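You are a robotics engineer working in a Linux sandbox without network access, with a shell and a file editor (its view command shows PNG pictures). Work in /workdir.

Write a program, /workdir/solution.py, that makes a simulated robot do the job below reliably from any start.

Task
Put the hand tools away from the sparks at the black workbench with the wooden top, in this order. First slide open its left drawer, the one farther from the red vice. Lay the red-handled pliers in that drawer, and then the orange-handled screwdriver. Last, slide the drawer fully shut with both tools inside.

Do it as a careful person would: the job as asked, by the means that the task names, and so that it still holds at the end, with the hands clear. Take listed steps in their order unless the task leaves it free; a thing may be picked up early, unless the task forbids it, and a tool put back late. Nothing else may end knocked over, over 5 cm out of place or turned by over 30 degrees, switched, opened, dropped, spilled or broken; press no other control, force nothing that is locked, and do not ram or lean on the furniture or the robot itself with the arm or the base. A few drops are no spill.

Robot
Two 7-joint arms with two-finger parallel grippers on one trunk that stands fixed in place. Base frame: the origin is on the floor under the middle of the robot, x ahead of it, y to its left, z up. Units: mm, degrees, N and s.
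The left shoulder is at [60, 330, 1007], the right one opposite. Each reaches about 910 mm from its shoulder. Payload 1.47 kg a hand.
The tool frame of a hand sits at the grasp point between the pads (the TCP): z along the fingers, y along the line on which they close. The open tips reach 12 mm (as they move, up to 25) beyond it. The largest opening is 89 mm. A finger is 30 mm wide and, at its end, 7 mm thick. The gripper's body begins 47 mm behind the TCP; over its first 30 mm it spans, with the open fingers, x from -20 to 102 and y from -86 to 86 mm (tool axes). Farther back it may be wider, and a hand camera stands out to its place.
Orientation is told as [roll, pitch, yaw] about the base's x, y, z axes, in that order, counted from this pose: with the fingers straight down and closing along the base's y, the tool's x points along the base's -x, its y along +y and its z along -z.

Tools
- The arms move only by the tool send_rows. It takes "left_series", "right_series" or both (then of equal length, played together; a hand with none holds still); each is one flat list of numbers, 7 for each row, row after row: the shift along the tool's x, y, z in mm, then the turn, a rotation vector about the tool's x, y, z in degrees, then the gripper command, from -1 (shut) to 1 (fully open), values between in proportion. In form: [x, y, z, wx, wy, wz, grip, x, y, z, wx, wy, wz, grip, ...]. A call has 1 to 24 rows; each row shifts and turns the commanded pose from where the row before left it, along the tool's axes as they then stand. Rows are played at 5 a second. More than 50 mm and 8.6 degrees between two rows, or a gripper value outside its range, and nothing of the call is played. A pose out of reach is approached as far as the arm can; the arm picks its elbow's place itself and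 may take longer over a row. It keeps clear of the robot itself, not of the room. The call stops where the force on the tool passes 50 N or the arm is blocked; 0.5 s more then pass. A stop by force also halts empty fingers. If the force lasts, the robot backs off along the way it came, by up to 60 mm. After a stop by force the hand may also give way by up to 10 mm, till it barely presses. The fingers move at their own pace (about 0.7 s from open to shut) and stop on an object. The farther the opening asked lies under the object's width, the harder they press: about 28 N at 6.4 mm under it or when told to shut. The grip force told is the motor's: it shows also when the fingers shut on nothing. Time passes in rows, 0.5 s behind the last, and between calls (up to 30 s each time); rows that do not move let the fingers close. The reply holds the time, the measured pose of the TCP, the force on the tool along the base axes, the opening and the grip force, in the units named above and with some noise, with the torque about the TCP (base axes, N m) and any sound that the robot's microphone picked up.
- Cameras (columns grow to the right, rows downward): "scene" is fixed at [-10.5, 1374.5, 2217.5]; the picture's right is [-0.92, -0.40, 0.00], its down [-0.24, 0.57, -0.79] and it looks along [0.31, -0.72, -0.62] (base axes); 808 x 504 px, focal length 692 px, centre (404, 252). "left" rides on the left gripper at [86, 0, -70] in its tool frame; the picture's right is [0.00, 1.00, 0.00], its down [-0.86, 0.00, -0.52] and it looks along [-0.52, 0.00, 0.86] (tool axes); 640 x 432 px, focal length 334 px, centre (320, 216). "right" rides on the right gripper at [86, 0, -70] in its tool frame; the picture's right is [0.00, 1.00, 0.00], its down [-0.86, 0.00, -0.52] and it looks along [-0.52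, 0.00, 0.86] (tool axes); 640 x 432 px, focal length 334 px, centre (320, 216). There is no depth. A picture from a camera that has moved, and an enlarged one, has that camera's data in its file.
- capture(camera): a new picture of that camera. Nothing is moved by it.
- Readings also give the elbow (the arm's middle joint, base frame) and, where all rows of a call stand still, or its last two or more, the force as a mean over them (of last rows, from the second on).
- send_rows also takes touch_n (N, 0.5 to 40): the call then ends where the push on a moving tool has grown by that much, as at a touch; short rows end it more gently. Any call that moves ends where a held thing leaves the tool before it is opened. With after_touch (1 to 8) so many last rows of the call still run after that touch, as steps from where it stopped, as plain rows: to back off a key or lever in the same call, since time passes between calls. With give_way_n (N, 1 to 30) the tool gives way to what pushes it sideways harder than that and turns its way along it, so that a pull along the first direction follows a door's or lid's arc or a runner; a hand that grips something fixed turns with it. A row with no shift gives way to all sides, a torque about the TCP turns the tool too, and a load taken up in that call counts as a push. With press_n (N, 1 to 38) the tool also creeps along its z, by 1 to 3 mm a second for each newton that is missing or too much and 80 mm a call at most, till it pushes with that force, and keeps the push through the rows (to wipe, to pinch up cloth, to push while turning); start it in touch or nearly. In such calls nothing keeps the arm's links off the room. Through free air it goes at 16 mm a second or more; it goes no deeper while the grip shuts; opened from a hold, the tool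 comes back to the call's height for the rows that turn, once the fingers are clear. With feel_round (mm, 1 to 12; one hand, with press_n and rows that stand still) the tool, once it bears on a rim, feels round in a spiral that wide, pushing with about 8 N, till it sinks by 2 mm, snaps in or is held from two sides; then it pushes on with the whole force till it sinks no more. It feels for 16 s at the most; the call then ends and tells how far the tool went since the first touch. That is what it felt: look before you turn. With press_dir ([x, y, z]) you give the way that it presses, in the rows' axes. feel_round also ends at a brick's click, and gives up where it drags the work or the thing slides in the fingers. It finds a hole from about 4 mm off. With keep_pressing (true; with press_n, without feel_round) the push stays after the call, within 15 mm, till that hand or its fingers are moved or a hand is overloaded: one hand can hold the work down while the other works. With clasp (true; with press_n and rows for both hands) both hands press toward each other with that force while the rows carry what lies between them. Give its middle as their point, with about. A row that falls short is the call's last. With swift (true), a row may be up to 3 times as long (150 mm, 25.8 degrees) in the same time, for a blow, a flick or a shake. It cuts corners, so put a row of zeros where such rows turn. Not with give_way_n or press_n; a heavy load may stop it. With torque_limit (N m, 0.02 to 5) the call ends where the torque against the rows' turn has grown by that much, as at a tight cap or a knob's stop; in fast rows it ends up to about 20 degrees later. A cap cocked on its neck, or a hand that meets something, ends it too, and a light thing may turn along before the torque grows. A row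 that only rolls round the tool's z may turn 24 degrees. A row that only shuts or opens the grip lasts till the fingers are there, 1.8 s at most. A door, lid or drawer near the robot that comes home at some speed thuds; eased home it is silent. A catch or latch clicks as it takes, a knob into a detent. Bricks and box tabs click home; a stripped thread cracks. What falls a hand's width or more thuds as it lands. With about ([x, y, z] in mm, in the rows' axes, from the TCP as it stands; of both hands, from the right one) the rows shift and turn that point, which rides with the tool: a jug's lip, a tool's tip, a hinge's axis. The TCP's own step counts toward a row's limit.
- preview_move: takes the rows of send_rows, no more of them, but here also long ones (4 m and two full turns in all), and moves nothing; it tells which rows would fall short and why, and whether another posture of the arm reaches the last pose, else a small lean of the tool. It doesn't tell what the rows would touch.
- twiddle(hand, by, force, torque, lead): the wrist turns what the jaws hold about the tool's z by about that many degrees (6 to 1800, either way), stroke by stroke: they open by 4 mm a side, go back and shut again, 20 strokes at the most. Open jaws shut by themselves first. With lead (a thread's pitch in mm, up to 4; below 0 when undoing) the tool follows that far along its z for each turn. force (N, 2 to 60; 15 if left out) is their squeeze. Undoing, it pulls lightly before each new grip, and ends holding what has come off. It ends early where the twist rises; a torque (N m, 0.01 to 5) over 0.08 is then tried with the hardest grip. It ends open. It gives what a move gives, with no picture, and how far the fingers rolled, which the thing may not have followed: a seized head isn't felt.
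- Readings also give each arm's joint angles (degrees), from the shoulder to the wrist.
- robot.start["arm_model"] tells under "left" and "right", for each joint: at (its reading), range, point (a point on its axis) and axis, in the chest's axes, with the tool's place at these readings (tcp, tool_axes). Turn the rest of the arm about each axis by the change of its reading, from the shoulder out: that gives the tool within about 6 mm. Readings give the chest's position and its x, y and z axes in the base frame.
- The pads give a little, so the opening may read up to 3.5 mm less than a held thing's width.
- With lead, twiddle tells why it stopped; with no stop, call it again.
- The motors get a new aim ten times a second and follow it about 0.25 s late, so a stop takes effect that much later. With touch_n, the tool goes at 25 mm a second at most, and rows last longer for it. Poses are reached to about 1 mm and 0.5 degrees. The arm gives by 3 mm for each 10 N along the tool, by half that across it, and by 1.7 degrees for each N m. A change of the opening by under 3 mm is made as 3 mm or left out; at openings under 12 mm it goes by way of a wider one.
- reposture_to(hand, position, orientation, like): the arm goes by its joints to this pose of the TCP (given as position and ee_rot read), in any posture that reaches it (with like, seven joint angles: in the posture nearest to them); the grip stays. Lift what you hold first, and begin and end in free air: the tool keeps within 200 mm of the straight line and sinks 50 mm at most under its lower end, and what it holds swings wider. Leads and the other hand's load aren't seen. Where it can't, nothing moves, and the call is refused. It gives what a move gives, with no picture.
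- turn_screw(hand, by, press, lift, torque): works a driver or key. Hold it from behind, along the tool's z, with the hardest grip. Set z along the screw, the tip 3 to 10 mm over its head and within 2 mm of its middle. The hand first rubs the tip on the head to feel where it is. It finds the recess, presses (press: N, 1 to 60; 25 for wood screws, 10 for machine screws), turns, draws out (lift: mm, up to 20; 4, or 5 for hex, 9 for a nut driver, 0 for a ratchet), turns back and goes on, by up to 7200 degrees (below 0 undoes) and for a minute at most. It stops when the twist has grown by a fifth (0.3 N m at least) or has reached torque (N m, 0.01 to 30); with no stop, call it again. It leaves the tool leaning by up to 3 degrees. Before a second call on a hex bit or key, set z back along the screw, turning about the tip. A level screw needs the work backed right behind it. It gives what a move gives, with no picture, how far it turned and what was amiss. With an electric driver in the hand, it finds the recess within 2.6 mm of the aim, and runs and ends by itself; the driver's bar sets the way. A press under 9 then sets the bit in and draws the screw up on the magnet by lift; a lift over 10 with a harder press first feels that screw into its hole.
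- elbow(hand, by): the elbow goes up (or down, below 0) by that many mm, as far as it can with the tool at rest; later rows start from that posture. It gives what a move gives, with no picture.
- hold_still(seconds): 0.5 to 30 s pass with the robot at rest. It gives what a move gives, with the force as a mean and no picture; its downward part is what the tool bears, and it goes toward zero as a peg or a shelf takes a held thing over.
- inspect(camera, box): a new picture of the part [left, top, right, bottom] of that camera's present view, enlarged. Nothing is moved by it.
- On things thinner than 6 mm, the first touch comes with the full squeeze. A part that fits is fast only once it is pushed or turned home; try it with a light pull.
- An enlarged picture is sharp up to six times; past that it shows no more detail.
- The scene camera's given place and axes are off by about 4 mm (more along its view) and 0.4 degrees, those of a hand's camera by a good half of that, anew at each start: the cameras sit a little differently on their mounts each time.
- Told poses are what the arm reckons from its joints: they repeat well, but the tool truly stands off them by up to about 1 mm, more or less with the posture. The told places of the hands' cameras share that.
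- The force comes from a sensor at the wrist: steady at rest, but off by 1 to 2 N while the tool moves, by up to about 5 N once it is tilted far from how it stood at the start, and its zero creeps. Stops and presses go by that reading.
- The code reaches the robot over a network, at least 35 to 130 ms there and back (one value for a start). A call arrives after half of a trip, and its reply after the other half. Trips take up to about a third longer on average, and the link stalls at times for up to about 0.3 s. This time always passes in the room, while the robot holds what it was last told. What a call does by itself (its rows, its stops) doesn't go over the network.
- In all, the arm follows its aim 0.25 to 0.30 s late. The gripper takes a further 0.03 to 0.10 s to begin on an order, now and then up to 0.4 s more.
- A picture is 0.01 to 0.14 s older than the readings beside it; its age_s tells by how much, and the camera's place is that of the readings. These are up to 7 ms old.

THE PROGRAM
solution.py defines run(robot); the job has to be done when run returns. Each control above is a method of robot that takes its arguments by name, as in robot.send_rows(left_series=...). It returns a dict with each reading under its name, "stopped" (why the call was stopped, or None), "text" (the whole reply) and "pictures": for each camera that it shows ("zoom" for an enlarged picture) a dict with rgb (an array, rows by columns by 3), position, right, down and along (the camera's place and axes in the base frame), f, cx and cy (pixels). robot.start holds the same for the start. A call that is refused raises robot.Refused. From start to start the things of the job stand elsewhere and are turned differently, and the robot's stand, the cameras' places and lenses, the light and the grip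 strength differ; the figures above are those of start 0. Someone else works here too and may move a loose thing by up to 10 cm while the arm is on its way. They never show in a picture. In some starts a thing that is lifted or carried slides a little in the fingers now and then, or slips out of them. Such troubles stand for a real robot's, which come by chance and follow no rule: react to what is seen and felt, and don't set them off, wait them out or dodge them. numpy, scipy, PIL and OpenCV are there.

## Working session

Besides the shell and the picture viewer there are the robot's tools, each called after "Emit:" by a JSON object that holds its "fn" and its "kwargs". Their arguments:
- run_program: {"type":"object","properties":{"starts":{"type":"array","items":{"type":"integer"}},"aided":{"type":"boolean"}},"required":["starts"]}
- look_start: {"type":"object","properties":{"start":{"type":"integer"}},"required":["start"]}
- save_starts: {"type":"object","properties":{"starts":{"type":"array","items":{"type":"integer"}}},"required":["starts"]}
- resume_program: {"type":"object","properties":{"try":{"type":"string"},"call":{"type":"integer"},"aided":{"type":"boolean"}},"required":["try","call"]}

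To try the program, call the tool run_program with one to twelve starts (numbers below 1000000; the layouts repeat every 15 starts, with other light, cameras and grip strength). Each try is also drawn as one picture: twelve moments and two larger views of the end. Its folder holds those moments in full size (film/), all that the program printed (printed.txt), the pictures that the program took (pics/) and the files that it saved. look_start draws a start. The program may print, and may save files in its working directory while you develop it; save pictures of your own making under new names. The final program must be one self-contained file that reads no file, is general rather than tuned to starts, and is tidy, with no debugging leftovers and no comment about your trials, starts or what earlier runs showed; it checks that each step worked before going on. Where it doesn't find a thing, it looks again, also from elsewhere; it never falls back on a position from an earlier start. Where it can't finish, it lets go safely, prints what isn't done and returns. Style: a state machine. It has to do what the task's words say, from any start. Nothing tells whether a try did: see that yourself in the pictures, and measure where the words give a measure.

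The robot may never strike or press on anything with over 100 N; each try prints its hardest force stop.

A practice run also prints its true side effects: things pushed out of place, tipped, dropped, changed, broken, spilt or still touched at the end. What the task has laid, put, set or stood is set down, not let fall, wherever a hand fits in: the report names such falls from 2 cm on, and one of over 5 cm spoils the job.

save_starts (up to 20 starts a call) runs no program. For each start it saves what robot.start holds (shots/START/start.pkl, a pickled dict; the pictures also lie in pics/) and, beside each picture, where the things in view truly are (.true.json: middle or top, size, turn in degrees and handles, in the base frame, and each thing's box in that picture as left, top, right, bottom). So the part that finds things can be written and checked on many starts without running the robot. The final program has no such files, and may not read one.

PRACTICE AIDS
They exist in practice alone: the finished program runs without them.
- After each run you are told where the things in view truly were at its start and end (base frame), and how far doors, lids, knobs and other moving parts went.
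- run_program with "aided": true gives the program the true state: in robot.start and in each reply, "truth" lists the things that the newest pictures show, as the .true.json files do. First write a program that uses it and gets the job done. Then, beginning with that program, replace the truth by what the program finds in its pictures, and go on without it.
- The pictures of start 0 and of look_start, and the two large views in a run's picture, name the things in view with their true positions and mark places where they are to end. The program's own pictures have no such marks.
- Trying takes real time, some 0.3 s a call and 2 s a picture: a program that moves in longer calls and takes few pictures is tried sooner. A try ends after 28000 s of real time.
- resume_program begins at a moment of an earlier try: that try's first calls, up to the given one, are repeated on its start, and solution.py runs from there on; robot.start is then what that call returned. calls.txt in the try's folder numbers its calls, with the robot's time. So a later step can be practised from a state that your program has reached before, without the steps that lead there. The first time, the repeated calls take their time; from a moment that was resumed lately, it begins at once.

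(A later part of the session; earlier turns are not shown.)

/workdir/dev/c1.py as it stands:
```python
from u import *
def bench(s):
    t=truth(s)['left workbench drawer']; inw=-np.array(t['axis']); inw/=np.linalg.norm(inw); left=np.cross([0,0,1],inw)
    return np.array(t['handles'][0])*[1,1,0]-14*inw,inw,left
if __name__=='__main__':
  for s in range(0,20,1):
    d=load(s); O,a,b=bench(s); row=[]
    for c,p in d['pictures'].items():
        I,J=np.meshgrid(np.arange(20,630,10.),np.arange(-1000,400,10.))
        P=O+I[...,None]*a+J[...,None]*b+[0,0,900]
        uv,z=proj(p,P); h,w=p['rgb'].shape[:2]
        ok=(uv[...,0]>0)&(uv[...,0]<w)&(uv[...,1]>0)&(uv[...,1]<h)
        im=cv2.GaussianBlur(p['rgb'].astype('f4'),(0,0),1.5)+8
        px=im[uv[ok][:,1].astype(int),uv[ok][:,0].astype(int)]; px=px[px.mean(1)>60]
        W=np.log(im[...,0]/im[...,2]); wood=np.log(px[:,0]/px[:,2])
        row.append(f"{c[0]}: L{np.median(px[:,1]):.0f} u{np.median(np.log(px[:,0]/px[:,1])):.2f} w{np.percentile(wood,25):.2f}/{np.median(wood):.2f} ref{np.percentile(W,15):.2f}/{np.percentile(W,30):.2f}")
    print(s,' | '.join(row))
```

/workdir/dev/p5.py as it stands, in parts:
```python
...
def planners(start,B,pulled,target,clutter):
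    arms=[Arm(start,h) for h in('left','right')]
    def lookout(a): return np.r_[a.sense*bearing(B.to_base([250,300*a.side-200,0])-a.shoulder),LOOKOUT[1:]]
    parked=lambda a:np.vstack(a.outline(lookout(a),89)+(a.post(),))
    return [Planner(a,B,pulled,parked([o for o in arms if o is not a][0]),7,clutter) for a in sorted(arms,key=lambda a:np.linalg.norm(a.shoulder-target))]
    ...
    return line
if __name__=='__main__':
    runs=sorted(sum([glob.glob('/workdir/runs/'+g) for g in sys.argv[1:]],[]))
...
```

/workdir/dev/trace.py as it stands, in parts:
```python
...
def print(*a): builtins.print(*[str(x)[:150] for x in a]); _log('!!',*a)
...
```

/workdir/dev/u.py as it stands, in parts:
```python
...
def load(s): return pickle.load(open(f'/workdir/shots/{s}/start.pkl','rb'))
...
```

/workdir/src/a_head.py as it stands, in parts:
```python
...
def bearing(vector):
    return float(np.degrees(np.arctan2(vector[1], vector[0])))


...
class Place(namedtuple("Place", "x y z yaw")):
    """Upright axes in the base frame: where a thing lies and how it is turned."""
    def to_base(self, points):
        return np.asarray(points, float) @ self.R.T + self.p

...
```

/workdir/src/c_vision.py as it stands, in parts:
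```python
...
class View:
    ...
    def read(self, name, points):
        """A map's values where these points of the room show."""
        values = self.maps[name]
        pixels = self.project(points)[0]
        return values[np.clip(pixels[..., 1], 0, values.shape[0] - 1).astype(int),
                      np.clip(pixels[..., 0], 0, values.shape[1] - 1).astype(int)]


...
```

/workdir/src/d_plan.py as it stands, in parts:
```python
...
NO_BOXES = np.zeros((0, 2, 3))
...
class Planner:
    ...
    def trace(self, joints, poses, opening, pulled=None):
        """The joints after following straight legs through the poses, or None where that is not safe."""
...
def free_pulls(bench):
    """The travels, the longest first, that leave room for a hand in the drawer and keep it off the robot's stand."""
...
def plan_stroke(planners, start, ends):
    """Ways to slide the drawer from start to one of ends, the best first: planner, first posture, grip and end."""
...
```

Emit:
{"fn": "run_program", "kwargs": {"starts": [3,11,7,5,14,4], "aided": true}}

```text
start 3: the program ran to its end; ended at 546 s after 270 calls; force stops 0; side effects: none; picture: runs/021_start3/film.png
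truly, at the start (base frame, mm): left workbench drawer middle [689.0, -436.0, 778.0], slid to 0.0 (shut 0.0, open 415.0); pliers middle [671.0, -671.0, 908.0], turned -123.0 degrees; cross screwdriver middle [713.0, -196.0, 915.0], turned -113.0 degrees
truly, at the end (base frame, mm): left workbench drawer middle [689.0, -436.0, 778.0], slid to -0.0 (shut 0.0, open 415.0); pliers middle [586.0, -498.0, 755.0], turned -134.0 degrees; cross screwdriver middle [760.0, -337.0, 762.0], turned -133.0 degrees
truly, parts that move: left workbench drawer slides from 0 (shut) to 415 (open) mm: 0 at the start, 0 to 279.7 on the way, -0 at the end
take_tool: the fingers did not close on the pliers
lay_tool: injected
carry_tool: the pliers slipped from the fingers
lay_tool: injected
Both tools are in the left drawer, and it is shut.

start 11: the program ran to its end; ended at 454 s after 216 calls; force stops 0; side effects: none; picture: runs/021_start11/film.png
truly, at the start (base frame, mm): left workbench drawer middle [645.0, 129.0, 778.0], slid to 0.0 (shut 0.0, open 415.0); pliers middle [812.0, -403.0, 908.0], turned 117.0 degrees; cross screwdriver middle [753.0, -121.0, 915.0], turned 64.0 degrees
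truly, at the end (base frame, mm): left workbench drawer middle [645.0, 129.0, 778.0], slid to -0.0 (shut 0.0, open 415.0); pliers middle [634.0, -3.0, 755.0], turned 87.0 degrees; cross screwdriver middle [626.0, 252.0, 762.0], turned 90.0 degrees
truly, parts that move: left workbench drawer slides from 0 (shut) to 415 (open) mm: 0 at the start, 0 to 288.1 on the way, -0 at the end; right workbench drawer slides from 0 (shut) to 415 (open) mm: 0 at the start, 0 to 0 on the way, 0 at the end
take_tool: the fingers did not close on the pliers
lay_tool: injected
recover: the pliers slipped from the fingers
carry_tool: the screwdriver slipped from the fingers
lay_tool: injected
Both tools are in the left drawer, and it is shut.

start 7: the program ran to its end; ended at 360 s after 189 calls; force stops 0; side effects: none; picture: runs/021_start7/film.png
truly, at the start (base frame, mm): left workbench drawer middle [645.0, 129.0, 778.0], slid to 0.0 (shut 0.0, open 415.0); pliers middle [873.0, -133.0, 908.0], turned -135.0 degrees; cross screwdriver middle [628.0, 21.0, 915.0], turned 166.0 degrees
truly, at the end (base frame, mm): left workbench drawer middle [645.0, 129.0, 778.0], slid to -0.0 (shut 0.0, open 415.0); pliers middle [620.0, 9.0, 755.0], turned -89.0 degrees; cross screwdriver middle [759.0, 147.0, 762.0], turned -119.0 degrees
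truly, parts that move: left workbench drawer slides from 0 (shut) to 415 (open) mm: 0 at the start, 0 to 289.7 on the way, -0 at the end; right workbench drawer slides from 0 (shut) to 415 (open) mm: 0 at the start, 0 to 0 on the way, 0 at the end
carry_tool: the pliers slipped from the fingers
lay_tool: injected
recover: the pliers slipped from the fingers
carry_tool: the screwdriver slipped from the fingers
carry_tool: the screwdriver slipped from the fingers
Both tools are in the left drawer, and it is shut.

start 5: the program ran to its end; ended at 391 s after 178 calls; force stops 0; side effects: none; picture: runs/021_start5/film.png
truly, at the start (base frame, mm): left workbench drawer middle [845.0, 129.0, 778.0], slid to 0.0 (shut 0.0, open 415.0); pliers middle [702.0, -102.0, 908.0], turned 123.0 degrees; cross screwdriver middle [813.0, 319.0, 915.0], turned -129.0 degrees
truly, at the end (base frame, mm): left workbench drawer middle [845.0, 129.0, 778.0], slid to -0.0 (shut 0.0, open 415.0); pliers middle [840.0, 5.0, 755.0], turned 90.0 degrees; cross screwdriver middle [782.0, 249.0, 758.0], turned -71.0 degrees
truly, parts that move: left workbench drawer slides from 0 (shut) to 415 (open) mm: 0 at the start, 0 to 297.2 on the way, -0 at the end
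lay_tool: injected
carry_tool: the screwdriver slipped from the fingers
lay_tool: injected
recover: the screwdriver slipped from the fingers
Both tools are in the left drawer, and it is shut.

start 14: the program ran to its end; ended at 376 s after 168 calls; force stops 0; side effects: none; picture: runs/021_start14/film.png
truly, at the start (base frame, mm): left workbench drawer middle [845.0, 129.0, 778.0], slid to 0.0 (shut 0.0, open 415.0); pliers middle [775.0, -419.0, 908.0], turned 48.0 degrees; cross screwdriver middle [749.0, -218.0, 915.0], turned -119.0 degrees
truly, at the end (base frame, mm): left workbench drawer middle [845.0, 129.0, 778.0], slid to -0.0 (shut 0.0, open 415.0); pliers middle [845.0, -7.0, 755.0], turned 89.0 degrees; cross screwdriver middle [837.0, 254.0, 762.0], turned -111.0 degrees
truly, parts that move: left workbench drawer slides from 0 (shut) to 415 (open) mm: 0 at the start, 0 to 299.3 on the way, -0 at the end; right workbench drawer slides from 0 (shut) to 415 (open) mm: 0 at the start, 0 to 0 on the way, 0 at the end; vice jaw slides from 0 (shut) to 80 (open) mm: 0 at the start, 0 to 0 on the way, 0 at the end; vice screw bar turns from 0 (shut) to 200 (open) degrees: 0 at the start, 0 to 0 on the way, 0 at the end
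lay_tool: injected
recover: the pliers slipped from the fingers
lay_tool: injected
Both tools are in the left drawer, and it is shut.

start 4: the program ran to its end; ended at 410 s after 204 calls; force stops 0; side effects: none; picture: runs/021_start4/film.png
truly, at the start (base frame, mm): left workbench drawer middle [645.0, 129.0, 778.0], slid to 0.0 (shut 0.0, open 415.0); pliers middle [547.0, -133.0, 908.0], turned 172.0 degrees; cross screwdriver middle [755.0, 69.0, 915.0], turned 149.0 degrees; tape measure middle [700.0, -181.0, 933.0], turned 0.0 degrees
truly, at the end (base frame, mm): left workbench drawer middle [347.0, 129.0, 778.0], slid to 298.9 (shut 0.0, open 415.0); pliers middle [326.0, 9.0, 755.0], turned -89.0 degrees; left workbench drawer inside top [447.0, 129.0, 747.0], turned -90.0 degrees; cross screwdriver middle [330.0, 253.0, 762.0], turned 91.0 degrees
truly, parts that move: left workbench drawer slides from 0 (shut) to 415 (open) mm: 0 at the start, 0 to 298.9 on the way, 298.9 at the end
lay_tool: injected
lay_tool: injected
shut_drawer: the handle is out of reach
shut_drawer: the handle is out of reach
shut_drawer: the handle is out of reach
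shut_drawer: the handle is out of reach
shut_drawer: the handle is out of reach
shut_drawer: the handle is out of reach
shut_drawer: the handle is out of reach
shut_drawer: the handle is out of reach
shut_drawer: the handle is out of reach
shut_drawer: the handle is out of reach
shut_drawer: the handle is out of reach
shut_drawer: the handle is out of reach
shut_drawer: the handle is out of reach
Not done: shutting the drawer.
```

```bash
cd /workdir && grep -n "^==\|^!!\|find_" runs/021_start4/trace.txt | cut -c1-200 | head -90; for s in 3 11; do echo; echo start $s; grep -n -B14 -A3 "did not close" runs/021_start$s/trace.txt | cut -c1-230; done
```

```text
1:== survey t=0.0 pulled=0.0 arm=None
5:   find_bench 0.60 [435. 135.   0.   0.]
11:   find_bench 0.98 [445. 125.   0.   0.]
12:== find_drawer t=9.0 pulled=0.0 arm=None bench=[445. 125.   0.   0.]
16:   find_front_edge [450.3 125.    0.    0.2]
17:   find_handle [ 18.3   6.7 799.5]
18:== open_drawer t=14.9 pulled=0.0 arm=left bench=[451.9 131.7   0.    0.2]
36:== leave_handle t=60.8 pulled=299.4 arm=right HandleGrip(side=1, slant=30, tilt=50) bench=[446.  131.6   0.    0.2]
40:== check_open t=65.9 pulled=299.4 arm=right
45:   find_handle [-274.4   -6.   799.5]
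46:== look_for_tool t=75.7 pulled=299.4 arm=right
51:   find_tool pliers z900 1.04 [ 539.1 -138.5  907.   172. ] g=-4
52:   find_tool pliers z900 1.06 [ 542.9 -144.8  907.   173. ] g=-4
53:   find_tool pliers z900 1.01 [ 540. -138.  907.  174.] g=-4
54:== reach_for_tool t=79.5 pulled=299.4 arm=right
57:== check_tool t=88.8 pulled=299.4 arm=left
59:   find_tool pliers z900 1.03 [ 550.8 -140.8  907.   174. ] g=-4
60:== take_tool t=88.8 pulled=299.4 arm=left Grasp(hold=1, facing=0, skew=0, pitch=0, roll=0) [12.2 99.3  0. ] bumps=0
63:   find_tool pliers z900 0.76 [ 560.9 -186.3  907.  -171. ] g=-4
66:== reach_for_tool t=97.4 pulled=299.4 arm=left
70:== check_tool t=106.8 pulled=299.4 arm=right
72:   find_tool pliers z900 1.15 [ 531.4 -201.3  907.  -165. ] g=-4
73:== reach_for_tool t=106.8 pulled=299.4 arm=right
76:== check_tool t=110.0 pulled=299.4 arm=right
78:   find_tool pliers z900 1.15 [ 532.3 -201.2  907.  -166. ] g=-4
79:== take_tool t=110.0 pulled=299.4 arm=right Grasp(hold=0, facing=180, skew=0, pitch=0, roll=0) None bumps=0
82:   find_tool pliers z900 1.13 [ 532.8 -200.6  907.  -167. ] g=-4
86:== carry_tool t=121.3 pulled=299.4 arm=right
91:!! lay_tool: injected
92:== recover t=138.1 pulled=299.4 arm=right
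93:== put_back t=138.1 pulled=299.4 arm=right
104:== check_open t=173.6 pulled=299.4 arm=right
108:   find_handle [-276.4   -4.7  799.5]
109:   find_tool pliers z747 -
110:   find_tool pliers z900 -
112:   find_tool pliers z900 1.06 [ 530.1 -197.5  907.  -166. ] g=-4
113:== look_for_tool t=178.3 pulled=299.4 arm=right
118:   find_tool pliers z900 1.05 [ 529.1 -200.3  907.  -164. ] g=-4
119:   find_tool pliers z900 1.08 [ 534.4 -203.8  907.  -165. ] g=-4
120:   find_tool pliers z900 1.08 [ 529.5 -197.9  907.  -163. ] g=-4
121:== reach_for_tool t=184.3 pulled=299.4 arm=right
124:== check_tool t=193.3 pulled=299.4 arm=right
126:   find_tool pliers z900 1.15 [ 533.7 -202.8  907.  -167. ] g=-4
127:== take_tool t=193.3 pulled=299.4 arm=right Grasp(hold=0, facing=180, skew=0, pitch=0, roll=0) None bumps=0
130:   find_tool pliers z900 1.13 [ 533.1 -201.4  907.  -167. ] g=-4
134:== carry_tool t=204.6 pulled=299.4 arm=right
137:== lay_tool t=212.2 pulled=299.4 arm=right
144:== check_open t=229.0 pulled=299.4 arm=right
148:   find_handle [-285.7    1.3  799.5]
149:   find_tool pliers z747 1.15 [329.7  11.  754.  -90. ] g=-4
150:== look_for_tool t=232.6 pulled=299.4 arm=right
155:   find_tool screwdriver z900 1.02 [785.1  34.6 915.5 153. ] g=2
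156:   find_tool screwdriver z900 1.04 [802.1  38.1 915.5 153. ] g=2
157:   find_tool screwdriver z900 0.87 [793.5  46.6 915.5 149. ] g=2
158:== reach_for_tool t=238.0 pulled=299.4 arm=right
161:== check_tool t=245.4 pulled=299.4 arm=left
163:   find_tool screwdriver z900 -
164:== look_for_tool t=245.4 pulled=299.4 arm=left
169:   find_tool screwdriver z900 1.02 [790.9  36.7 915.5 157. ] g=2
170:   find_tool screwdriver z900 1.06 [801.   39.1 915.5 153. ] g=2
171:   find_tool screwdriver z900 0.92 [793.4  46.9 915.5 149. ] g=2
172:== reach_for_tool t=250.0 pulled=299.4 arm=left
175:== check_tool t=257.4 pulled=299.4 arm=left
177:   find_tool screwdriver z900 1.11 [794.9  45.7 915.5 148. ] g=2
178:== take_tool t=257.4 pulled=299.4 arm=left Grasp(hold=0, facing=180, skew=0, pitch=24, roll=0) None bumps=0
181:   find_tool screwdriver z900 1.05 [796.4  46.2 915.5 148. ] g=2
185:== carry_tool t=268.6 pulled=299.4 arm=left
190:!! lay_tool: injected
191:== recover t=285.7 pulled=299.4 arm=left
192:== put_back t=285.7 pulled=299.4 arm=left
204:== check_open t=325.8 pulled=299.4 arm=left
208:   find_handle [-274.4   -0.8  799.5]
209:   find_tool screwdriver z747 -
210:   find_tool screwdriver z900 -
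212:   find_tool screwdriver z900 1.02 [790.4  36.4 915.5 154. ] g=2
213:== look_for_tool t=331.2 pulled=299.4 arm=left
218:   find_tool screwdriver z900 1.03 [789.7  35.1 915.5 154. ] g=2
219:   find_tool screwdriver z900 1.07 [802.1  39.8 915.5 152. ] g=2
220:   find_tool screwdriver z900 0.97 [794.6  47.5 915.5 149. ] g=2
221:== reach_for_tool t=335.7 pulled=299.4 arm=left
224:== check_tool t=343.4 pulled=299.4 arm=left
226:   find_tool screwdriver z900 1.11 [794.9  46.7 915.5 148. ] g=2
227:== take_tool t=343.4 pulled=299.4 arm=left Grasp(hold=0, facing=180, skew=0, pitch=24, roll=0) None bumps=0
230:   find_tool screwdriver z900 1.05 [796.5  46.1 915.5 148. ] g=2
234:== carry_tool t=354.0 pulled=299.4 arm=left
237:== lay_tool t=361.9 pulled=299.4 arm=left
244:== check_open t=378.9 pulled=299.4 arm=left
248:   find_handle [-274.4   -1.   799.5]
249:   find_tool screwdriver z747 1.15 [335.5 203.3 762.5  91. ] g=2
250:== shut_drawer t=382.0 pulled=299.4 arm=left

start 3
103-   view 23 right
104-   find_tool pliers z900 -
105-   rows r n=2  p=[ 638.6 -717.3  969.3] err=[-0.8 -0.1  0.2] F=[-0.7  0.1 -0.3] w=60.5 g=0.1 q=[-27  45  -4  54 -13  76  72]  
106-   rows r n=4  p=[ 592.3 -687.  1025.4] err=[-1.3 -0.4  0.4] F=[-0.8  0.3 -0.3] w=60.5 g=0.0 q=[-26  29  -4  70 -13  75  72]  
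107-== check_tool t=135.5 pulled=279.4 arm=right
108-   view 24 right
109-   find_tool pliers z900 1.00 [ 673.4 -675.6  907.  -123. ] g=-4
110-== take_tool t=135.5 pulled=279.4 arm=right Grasp(hold=1, facing=0, skew=24, pitch=16, roll=0) [-35.8  93.4   0. ] bumps=0
111-   rows r n=19 4 p=[ 637.5 -720.5  956.5] err=[-1.5  0.2  1.8] F=[-0.5  0.  -0.6] w=60.5 g=0.1 q=[-27  45  -4  56 -12  73  72]  
112-   view 25 right
113-   find_tool pliers z900 0.65 [ 673. -675.  907. -124.] g=-4
114-   rows r n=1 4 p=[ 636.9 -718.6  956.1] err=[-1.   0.9  1.4] F=[-1.   0.3 -0.3] w=60.5 g=0.0 q=[-27  45  -5  56 -12  74  73]  
115-   rows r n=10 3 p=[ 634.8 -726.6  929.7] err=[-1.8  0.3  1. ] F=[-0.4 -0.1 -0.2] w=60.5 g=0.1 q=[-27  46  -5  59 -12  70  73]  
116-   rows r n=1  p=[ 635.3 -726.6  930.2] err=[-1.3  0.3  1.5] F=[-0.2 -0.3 -0.2] w=28.4 g=27.4 q=[-27  46  -5  59 -12  70  73]  
117:!! take_tool: the fingers did not close on the pliers
118-== recover t=147.5 pulled=279.4 arm=right
119-   rows r n=1  p=[ 635.2 -726.6  930.2] err=[-1.4  0.3  1.5] F=[-0.2 -0.1 -0.4] w=67.7 g=0.0 q=[-27  46  -5  59 -12  70  73]  
120-   rows r n=2  p=[ 636.2 -722.7  944.4] err=[-1.1  0.1  1.3] F=[-0.6  0.4 -0.7] w=67.7 g=0.2 q=[-27  45  -5  58 -12  72  73]  

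start 11
52-   find_tool pliers z900 1.13 [ 808.3 -406.6  907.   119. ] g=-4
53-== reach_for_tool t=79.4 pulled=288.1 arm=right
54-   post r p=[ 714.7 -341.5 1025.8] q=[  5  32  -2  66 -14  76  70] dq=0.5 
55-   rows r n=1  p=[ 714.7 -341.3 1025.2] err=[-0.  -0.1  0.3] F=[-0.2 -0.9  0. ] w=46.0 g=0.1 q=[  5  32  -2  66 -14  76  70]  
56-== check_tool t=89.2 pulled=288.1 arm=right
57-   view 12 right
58-   find_tool pliers z900 1.02 [ 803.6 -400.3  907.   118. ] g=-4
59-== take_tool t=89.2 pulled=288.1 arm=right Grasp(hold=1, facing=180, skew=0, pitch=16, roll=0) [-83.9  54.5   0. ] bumps=0
60-   rows r n=18 4 p=[ 767.4 -332.7  954.6] err=[-0.3  0.2 -0.1] F=[-0.1 -0.8  0.1] w=46.0 g=0.0 q=[  5  48  -2  52 -14  74  69]  
61-   view 13 right
62-   find_tool pliers z900 0.86 [ 805.1 -405.9  907.   119. ] g=-4
63-   rows r n=2 4 p=[ 767.5 -339.1  954.6] err=[-0.6  0.1 -0.1] F=[-0.2 -0.8 -0.3] w=46.0 g=0.0 q=[  5  47  -2  53 -14  73  68]  
64-   rows r n=10 3 p=[ 771.4 -345.6  928.8] err=[-0.4  0.1  0.1] F=[-0.2 -0.9  0. ] w=46.0 g=0.1 q=[  4  48  -2  55 -14  70  68]  
65-   rows r n=1  p=[ 771.6 -345.4  929.2] err=[-0.2  0.3  0.5] F=[ 0.4 -0.6 -0.1] w=25.0 g=28.1 q=[  4  48  -2  55 -14  70  68]  
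66:!! take_tool: the fingers did not close on the pliers
67-== recover t=100.9 pulled=288.1 arm=right
68-   rows r n=1  p=[ 771.5 -345.4  929. ] err=[-0.3  0.3  0.3] F=[-0.3 -0.8 -0.2] w=67.9 g=0.3 q=[  4  48  -2  55 -14  70  68]  
69-   rows r n=2  p=[ 769.2 -341.5  943.3] err=[-0.5  0.6  0.2] F=[-0.3 -1.  -0.3] w=67.9 g=0.1 q=[  4  47  -2  54 -14  72  68]  
```

View /workdir/runs/021_start4/film.png

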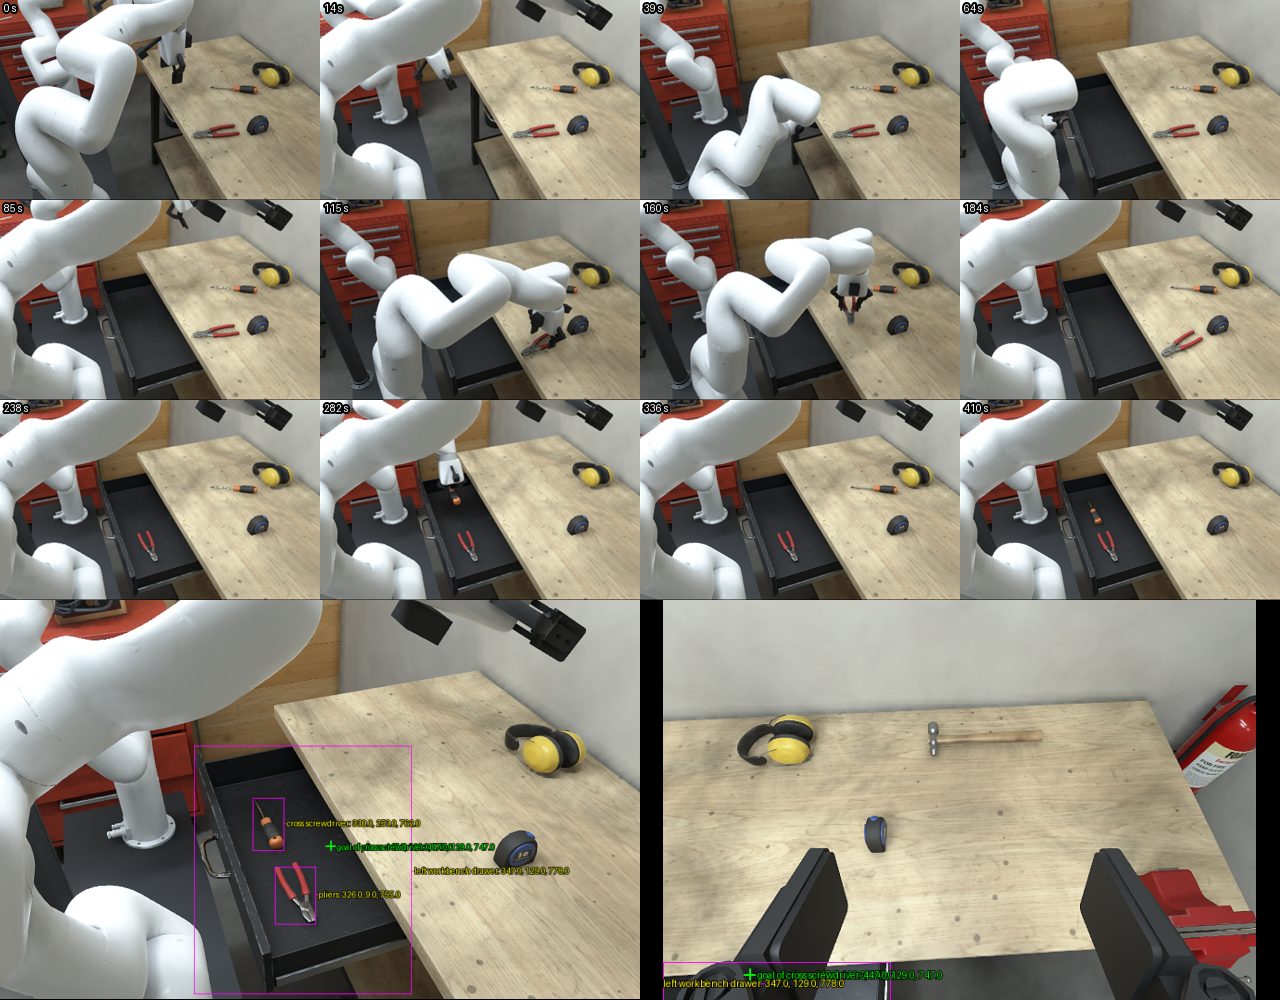

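```bash
cd /workdir/dev && cat > p6.py <<'E'
from p5 import *
from c1 import bench as tb
def one(s):
    start=load(s); O,a,b=tb(s); B0=Place(*O,bearing(a)); line=f"{s:2d} {np.array(B0)} free={free_pulls(B0)[0]}"
    r=next(plan_stroke(planners(start,B0,0,B0.to_base([0,0,800]),NO_BOXES),0,free_pulls(B0)),None)
    line+=f" open {r[0].arm.name[0]}{tuple(r[2])} {r[3]}\n"
    for m in (7,3):
        line+=f"   m{m}"
        for pulled in (260,280,290,300,310,320,330):
            pls=planners(start,B0,pulled,B0.to_base([-pulled,0,800]),NO_BOXES)
            for p in pls: p.margin=m
            rs=list(itertools.islice(plan_stroke(pls,pulled,[0]),4))
            line+=f" {pulled}:{len(rs)}"+(f"{rs[0][0].arm.name[0]}{tuple(rs[0][2])}".replace(' ','') if rs else '')
        line+='\n'
    return line
if __name__=='__main__':
    with Pool(2) as p:
        for l in p.imap(one,range(15)): print(l,end='',flush=True)
E
time timeout 570 python3 p6.py
```

```text
 0 [649. 129.   0.  -0.] free=300 open r(1, 0, 8.0) 300
   m7 260:4r(1,0,8.0) 280:4r(1,0,8.0) 290:4r(1,0,8.0) 300:4r(1,0,8.0) 310:4r(1,0,8.0) 320:4r(1,0,8.0) 330:4r(1,0,8.0)
   m3 260:4r(1,0,8.0) 280:4r(1,0,8.0) 290:4r(1,0,8.0) 300:4r(1,0,8.0) 310:4r(1,0,8.0) 320:4r(1,0,8.0) 330:4r(1,0,8.0)
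 1 [649. 179.   0.  -0.] free=300 open l(-1, 30, 8.0) 300
   m7 260:4r(1,15,8.0) 280:4r(1,15,8.0) 290:4r(1,15,8.0) 300:4r(1,15,8.0) 310:4r(1,15,8.0) 320:4r(1,15,8.0) 330:4r(1,15,8.0)
   m3 260:4r(1,15,8.0) 280:4r(1,15,8.0) 290:4r(1,15,8.0) 300:4r(1,15,8.0) 310:4r(1,15,8.0) 320:4r(1,15,8.0) 330:4r(1,15,8.0)
 2 [ 550. -367.    0.  -45.] free=280 open r(1, 0, 8.0) 280
   m7 260:4r(1,0,8.0) 280:4r(1,0,8.0) 290:4r(1,0,8.0) 300:4r(1,0,8.0) 310:4r(1,0,8.0) 320:4r(1,0,8.0) 330:4r(1,0,8.0)
   m3 260:4r(1,0,8.0) 280:4r(1,0,8.0) 290:4r(1,0,8.0) 300:4r(1,0,8.0) 310:4r(1,0,8.0) 320:4r(1,0,8.0) 330:4r(1,0,8.0)
 3 [ 550. -297.    0.  -45.] free=280 open r(1, 0, 8.0) 280
   m7 260:4r(1,0,8.0) 280:4r(1,0,8.0) 290:4r(1,0,8.0) 300:4r(1,0,8.0) 310:4r(1,0,8.0) 320:4r(1,0,8.0) 330:4r(1,0,8.0)
   m3 260:4r(1,0,8.0) 280:4r(1,0,8.0) 290:4r(1,0,8.0) 300:4r(1,0,8.0) 310:4r(1,0,8.0) 320:4r(1,0,8.0) 330:4r(1,0,8.0)
 4 [449. 129.   0.  -0.] free=300 open r(1, 30, 50) 290
   m7 260:4l(1,15,50) 280:4l(1,15,50) 290:2r(1,30,50) 300:0 310:0 320:0 330:0
   m3 260:4l(1,15,50) 280:4l(1,15,50) 290:2r(1,30,50) 300:0 310:0 320:0 330:0
 5 [649. 129.   0.  -0.] free=300 open r(1, 0, 8.0) 300
   m7 260:4r(1,0,8.0) 280:4r(1,0,8.0) 290:4r(1,0,8.0) 300:4r(1,0,8.0) 310:4r(1,0,8.0) 320:4r(1,0,8.0) 330:4r(1,0,8.0)
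   m3 260:4r(1,0,8.0) 280:4r(1,0,8.0) 290:4r(1,0,8.0) 300:4r(1,0,8.0) 310:4r(1,0,8.0) 320:4r(1,0,8.0) 330:4r(1,0,8.0)
 6 [ 621. -367.    0.  -45.] free=300 open r(1, 0, 8.0) 300
   m7 260:4r(1,0,8.0) 280:4r(1,0,8.0) 290:4r(1,0,8.0) 300:4r(1,0,8.0) 310:4r(1,0,8.0) 320:4r(1,0,8.0) 330:4r(1,0,8.0)
   m3 260:4r(1,0,8.0) 280:4r(1,0,8.0) 290:4r(1,0,8.0) 300:4r(1,0,8.0) 310:4r(1,0,8.0) 320:4r(1,0,8.0) 330:4r(1,0,8.0)
 7 [449. 129.   0.  -0.] free=300 open r(1, 30, 50) 290
   m7 260:4l(1,15,50) 280:4l(1,15,50) 290:2r(1,30,50) 300:0 310:0 320:0 330:0
   m3 260:4l(1,15,50) 280:4l(1,15,50) 290:2r(1,30,50) 300:0 310:0 320:0 330:0
 8 [ 550. -297.    0.  -45.] free=280 open r(1, 0, 8.0) 280
   m7 260:4r(1,0,8.0) 280:4r(1,0,8.0) 290:4r(1,0,8.0) 300:4r(1,0,8.0) 310:4r(1,0,8.0) 320:4r(1,0,8.0) 330:4r(1,0,8.0)
   m3 260:4r(1,0,8.0) 280:4r(1,0,8.0) 290:4r(1,0,8.0) 300:4r(1,0,8.0) 310:4r(1,0,8.0) 320:4r(1,0,8.0) 330:4r(1,0,8.0)
 9 [649.  79.   0.  -0.] free=300 open l(-1, 0, 8.0) 300
   m7 260:4l(-1,0,8.0) 280:4l(-1,0,8.0) 290:4l(-1,0,8.0) 300:4l(-1,0,8.0) 310:4l(-1,0,8.0) 320:4l(-1,0,8.0) 330:4l(-1,0,8.0)
   m3 260:4l(-1,0,8.0) 280:4l(-1,0,8.0) 290:4l(-1,0,8.0) 300:4l(-1,0,8.0) 310:4l(-1,0,8.0) 320:4l(-1,0,8.0) 330:4l(-1,0,8.0)
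10 [599. 129.   0.  -0.] free=300 open r(1, 0, 8.0) 300
   m7 260:4r(1,0,8.0) 280:4r(1,0,8.0) 290:4r(1,0,8.0) 300:4r(1,0,8.0) 310:4r(1,0,8.0) 320:4r(1,0,30) 330:4r(1,0,30)
   m3 260:4r(1,0,8.0) 280:4r(1,0,8.0) 290:4r(1,0,8.0) 300:4r(1,0,8.0) 310:4r(1,0,8.0) 320:4r(1,0,30) 330:4r(1,0,30)
11 [449. 129.   0.  -0.] free=300 open r(1, 30, 50) 290
   m7 260:4l(1,15,50) 280:4l(1,15,50) 290:2r(1,30,50) 300:0 310:0 320:0 330:0
   m3 260:4l(1,15,50) 280:4l(1,15,50) 290:2r(1,30,50) 300:0 310:0 320:0 330:0
12 [649. 179.   0.  -0.] free=300 open l(-1, 30, 8.0) 300
   m7 260:4r(1,15,8.0) 280:4r(1,15,8.0) 290:4r(1,15,8.0) 300:4r(1,15,8.0) 310:4r(1,15,8.0) 320:4r(1,15,8.0) 330:4r(1,15,8.0)
   m3 260:4r(1,15,8.0) 280:4r(1,15,8.0) 290:4r(1,15,8.0) 300:4r(1,15,8.0) 310:4r(1,15,8.0) 320:4r(1,15,8.0) 330:4r(1,15,8.0)
13 [599. 129.   0.  -0.] free=300 open r(1, 0, 8.0) 300
   m7 260:4r(1,0,8.0) 280:4r(1,0,8.0) 290:4r(1,0,8.0) 300:4r(1,0,8.0) 310:4r(1,0,8.0) 320:4r(1,0,30) 330:4r(1,0,30)
   m3 260:4r(1,0,8.0) 280:4r(1,0,8.0) 290:4r(1,0,8.0) 300:4r(1,0,8.0) 310:4r(1,0,8.0) 320:4r(1,0,30) 330:4r(1,0,30)
14 [649. 129.   0.  -0.] free=300 open r(1, 0, 8.0) 300
   m7 260:4r(1,0,8.0) 280:4r(1,0,8.0) 290:4r(1,0,8.0) 300:4r(1,0,8.0) 310:4r(1,0,8.0) 320:4r(1,0,8.0) 330:4r(1,0,8.0)
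   m3 260:4r(1,0,8.0) 280:4r(1,0,8.0) 290:4r(1,0,8.0) 300:4r(1,0,8.0) 310:4r(1,0,8.0) 320:4r(1,0,8.0) 330:4r(1,0,8.0)
real	1m16.515s
user	2m27.651s
sys	0m0.168s
```

```bash
cd /workdir && python3 - <<'E'
import glob,re,numpy as np
D={}
for run in sorted(glob.glob('runs/01[6-9]*')+glob.glob('runs/021*')):
    try: L=open(run+'/trace.txt').read().split('\n')
    except: continue
    s=int(run.split('start')[-1]); st=None
    for l in L:
        m=re.match(r'== (\w+) t=\S+ pulled=(\S+)',l)
        if m: st,p=m.group(1),float(m.group(2))
        m=re.match(r'   find_handle \[(.*)\]',l)
        if m and st in('check_open','check_shut'):
            h=np.array(m.group(1).split(),float); D.setdefault((run[5:8]>='018',st),[]).append((15-h[0]-p,s%15))
for k,v in D.items():
    a=np.array(v); print(k,len(a),np.percentile(a[:,0],[0,2,10,50,90,98,100]).round(1),[tuple(x) for x in a[np.abs(a[:,0])>8].round().astype(int).tolist()])
E
grep -h "hold=[123]" -A9 runs/021*/trace.txt | grep "take_tool\|g=2[0-9]\.\|g=[13][0-9]\." | cut -c1-200
```

```text
(False, 'check_open') 85 [-18.  -10.   -8.2  -2.    2.    6.6   8. ] [(-9, 5), (-9, 5), (-10, 7), (-10, 11), (-10, 11), (-10, 11), (-10, 11), (-10, 11), (-18, 7)]
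(False, 'check_shut') 25 [-4.  -3.8 -3.1 -2.   0.7  4.   7. ] []
(True, 'check_open') 129 [-10.  -10.   -9.4   2.    6.    8.    8. ] [(-10, 4), (-10, 4), (-10, 4), (-9, 4), (-10, 4), (-10, 4), (-10, 4), (-10, 4), (-10, 4), (-10, 4), (-9, 4), (-10, 4), (-10, 4), (-10, 4), (-10, 4)]
(True, 'check_shut') 22 [-4.  -3.5 -2.4 -1.4 -0.5  0.2  0.4] []
== take_tool t=89.2 pulled=288.1 arm=right Grasp(hold=1, facing=180, skew=0, pitch=16, roll=0) [-83.9  54.5   0. ] bumps=0
   rows r n=1  p=[ 771.6 -345.4  929.2] err=[-0.2  0.3  0.5] F=[ 0.4 -0.6 -0.1] w=25.0 g=28.1 q=[  4  48  -2  55 -14  70  68]  
!! take_tool: the fingers did not close on the pliers
== take_tool t=219.5 pulled=288.1 arm=right Grasp(hold=1, facing=180, skew=0, pitch=0, roll=0) [-90.6  42.3   0. ] bumps=0
   rows r n=1  p=[ 714.  -201.3  925.9] err=[-0.4 -0.5  0.7] F=[0.  0.4 0.4] w=33.1 g=27.6 q=[ 11  43   0  62   0  75 127]  
   rows r n=21 6 p=[ 623.4 -158.6  928. ] err=[-0.4 -0.1  0.8] F=[ 0.5  0.  -0.3] w=33.1 g=28.2 q=[ 16  25   1  91  -1  64 133]  
== take_tool t=73.2 pulled=299.2 arm=right Grasp(hold=2, facing=0, skew=-12, pitch=0, roll=0) [-35.3  48.5   0. ] bumps=0
   rows r n=1  p=[ 725.  -463.2  923.2] err=[-0.2  0.1  0.8] F=[-0.9  0.2  1.6] w=57.7 g=27.7 q=[-11  47  -1  55   0  78 -47]  
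   rows r n=13 6 p=[ 689.6 -414.3  924.5] err=[-0.4  0.5  0.1] F=[ 0.  -0.5 -0.7] w=55.5 g=22.3 q=[ -8  35   0  75   0  70 -43]  
== take_tool t=77.3 pulled=279.4 arm=right Grasp(hold=1, facing=0, skew=24, pitch=16, roll=0) [-35.8  93.4   0. ] bumps=0
== take_tool t=87.0 pulled=279.4 arm=right Grasp(hold=1, facing=0, skew=24, pitch=16, roll=0) [-35.8  93.4   0. ] bumps=0
== take_tool t=96.7 pulled=279.4 arm=right Grasp(hold=1, facing=0, skew=24, pitch=16, roll=0) [-35.8  93.4   0. ] bumps=0
== take_tool t=106.0 pulled=279.4 arm=right Grasp(hold=1, facing=0, skew=24, pitch=16, roll=0) [-35.8  93.4   0. ] bumps=0
== take_tool t=116.0 pulled=279.4 arm=right Grasp(hold=1, facing=0, skew=24, pitch=16, roll=0) [-35.8  93.4   0. ] bumps=0
== take_tool t=125.7 pulled=279.4 arm=right Grasp(hold=1, facing=0, skew=24, pitch=16, roll=0) [-35.8  93.4   0. ] bumps=0
== take_tool t=135.5 pulled=279.4 arm=right Grasp(hold=1, facing=0, skew=24, pitch=16, roll=0) [-35.8  93.4   0. ] bumps=0
   rows r n=1  p=[ 635.3 -726.6  930.2] err=[-1.3  0.3  1.5] F=[-0.2 -0.3 -0.2] w=28.4 g=27.4 q=[-27  46  -5  59 -12  70  73]  
!! take_tool: the fingers did not close on the pliers
== take_tool t=88.8 pulled=299.4 arm=left Grasp(hold=1, facing=0, skew=0, pitch=0, roll=0) [12.2 99.3  0. ] bumps=0
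== take_tool t=84.2 pulled=290.0 arm=right Grasp(hold=1, facing=180, skew=0, pitch=32, roll=0) [-97.   24.2   0. ] bumps=0
   rows r n=1  p=[ 822.4 -186.1  930.7] err=[ 0.2 -0.2  1.1] F=[-0.2 -1.   0.1] w=24.8 g=27.8 q=[  5  48   2  63  24  45 -50]  
   rows r n=22 6 p=[ 724.9 -162.1  931.9] err=[-0.3 -0.4  0.3] F=[ 0.6  0.  -1.2] w=24.8 g=28.2 q=[  7  27   5  97  28  31 -53]  
== take_tool t=210.2 pulled=290.0 arm=left Grasp(hold=2, facing=0, skew=0, pitch=0, roll=0) [-97.4  22.5   0. ] bumps=0
   rows l n=1  p=[616.4  29.6 925.9] err=[-0.8  0.1  0.4] F=[-0.9 -0.5  0.6] w=6.1 g=27.2 q=[  26   34    3   76   -2   69 -164]  
   rows l n=21 6 p=[519.4  52.  927.7] err=[-0.4 -0.   0.2] F=[ 0.5  0.  -0.4] w=6.1 g=27.3 q=[  27   15    5  105   -2   60 -161]  
```

```bash
cd /workdir && grep -n "view \|find_handle\|^== check_open" runs/021_start4/trace.txt | grep -B1 find_handle | head -20; ls runs/021_start4/pics/*.png | head -14; grep -n "t=219.5" -B6 runs/021_start11/trace.txt | cut -c1-150
```

```text
15:   view 7 left
17:   find_handle [ 18.3   6.7 799.5]
--
44:   view 8 right
45:   find_handle [-274.4   -6.   799.5]
--
107:   view 17 right
108:   find_handle [-276.4   -4.7  799.5]
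--
147:   view 24 right
148:   find_handle [-285.7    1.3  799.5]
--
207:   view 34 left
208:   find_handle [-274.4   -0.8  799.5]
--
247:   view 41 left
248:   find_handle [-274.4   -1.   799.5]
--
255:   view 42 left
256:   find_handle [-275.1   -0.7  799.5]
runs/021_start4/pics/000_left.png
runs/021_start4/pics/000_right.png
runs/021_start4/pics/000_scene.png
runs/021_start4/pics/001_scene.png
runs/021_start4/pics/002_right.png
runs/021_start4/pics/003_left.png
runs/021_start4/pics/008_scene.png
runs/021_start4/pics/009_right.png
runs/021_start4/pics/010_left.png
runs/021_start4/pics/015_left.png
runs/021_start4/pics/053_right.png
runs/021_start4/pics/056_scene.png
runs/021_start4/pics/057_right.png
runs/021_start4/pics/058_left.png
130-   find_tool screwdriver z900 -
131-   find_tool screwdriver z900 1.07 [ 728.1 -166.8  915.5   65. ] g=2
132-   find_tool screwdriver z900 1.02 [ 732.1 -167.2  915.5   66. ] g=2
133-== reach_for_tool t=211.3 pulled=288.1 arm=right
134-   post r p=[ 658.9 -213.5 1025. ] q=[ 10  28   1  70   0  82 126] dq=1.1 
135-   rows r n=1  p=[ 658.5 -213.3 1025.3] err=[-0.1  0.1  0.3] F=[0.2 0.  0.3] w=56.2 g=0.0 q=[ 10  28   1  70   0  82 126]  
136:== check_tool t=219.5 pulled=288.1 arm=right
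137-   view 24 right
138-   find_tool screwdriver z900 0.99 [ 729.3 -163.8  915.5   63. ] g=2
139:== take_tool t=219.5 pulled=288.1 arm=right Grasp(hold=1, facing=180, skew=0, pitch=0, roll=0) [-90.6  42.3   0. ] bumps=0
```

```bash
cd /workdir && python3 - <<'E'
import glob,os
from PIL import Image
pics=[f for f in sorted(glob.glob('runs/021_start4/pics/*.png')) if not os.path.basename(f).startswith('000')]
M=Image.new('RGB',(1280,432))
for k,n in enumerate((8,24)): M.paste(Image.open(pics[n-1]),(640*k,0))
M.save('pics/m.png')
E
```

```text
(no output)
```

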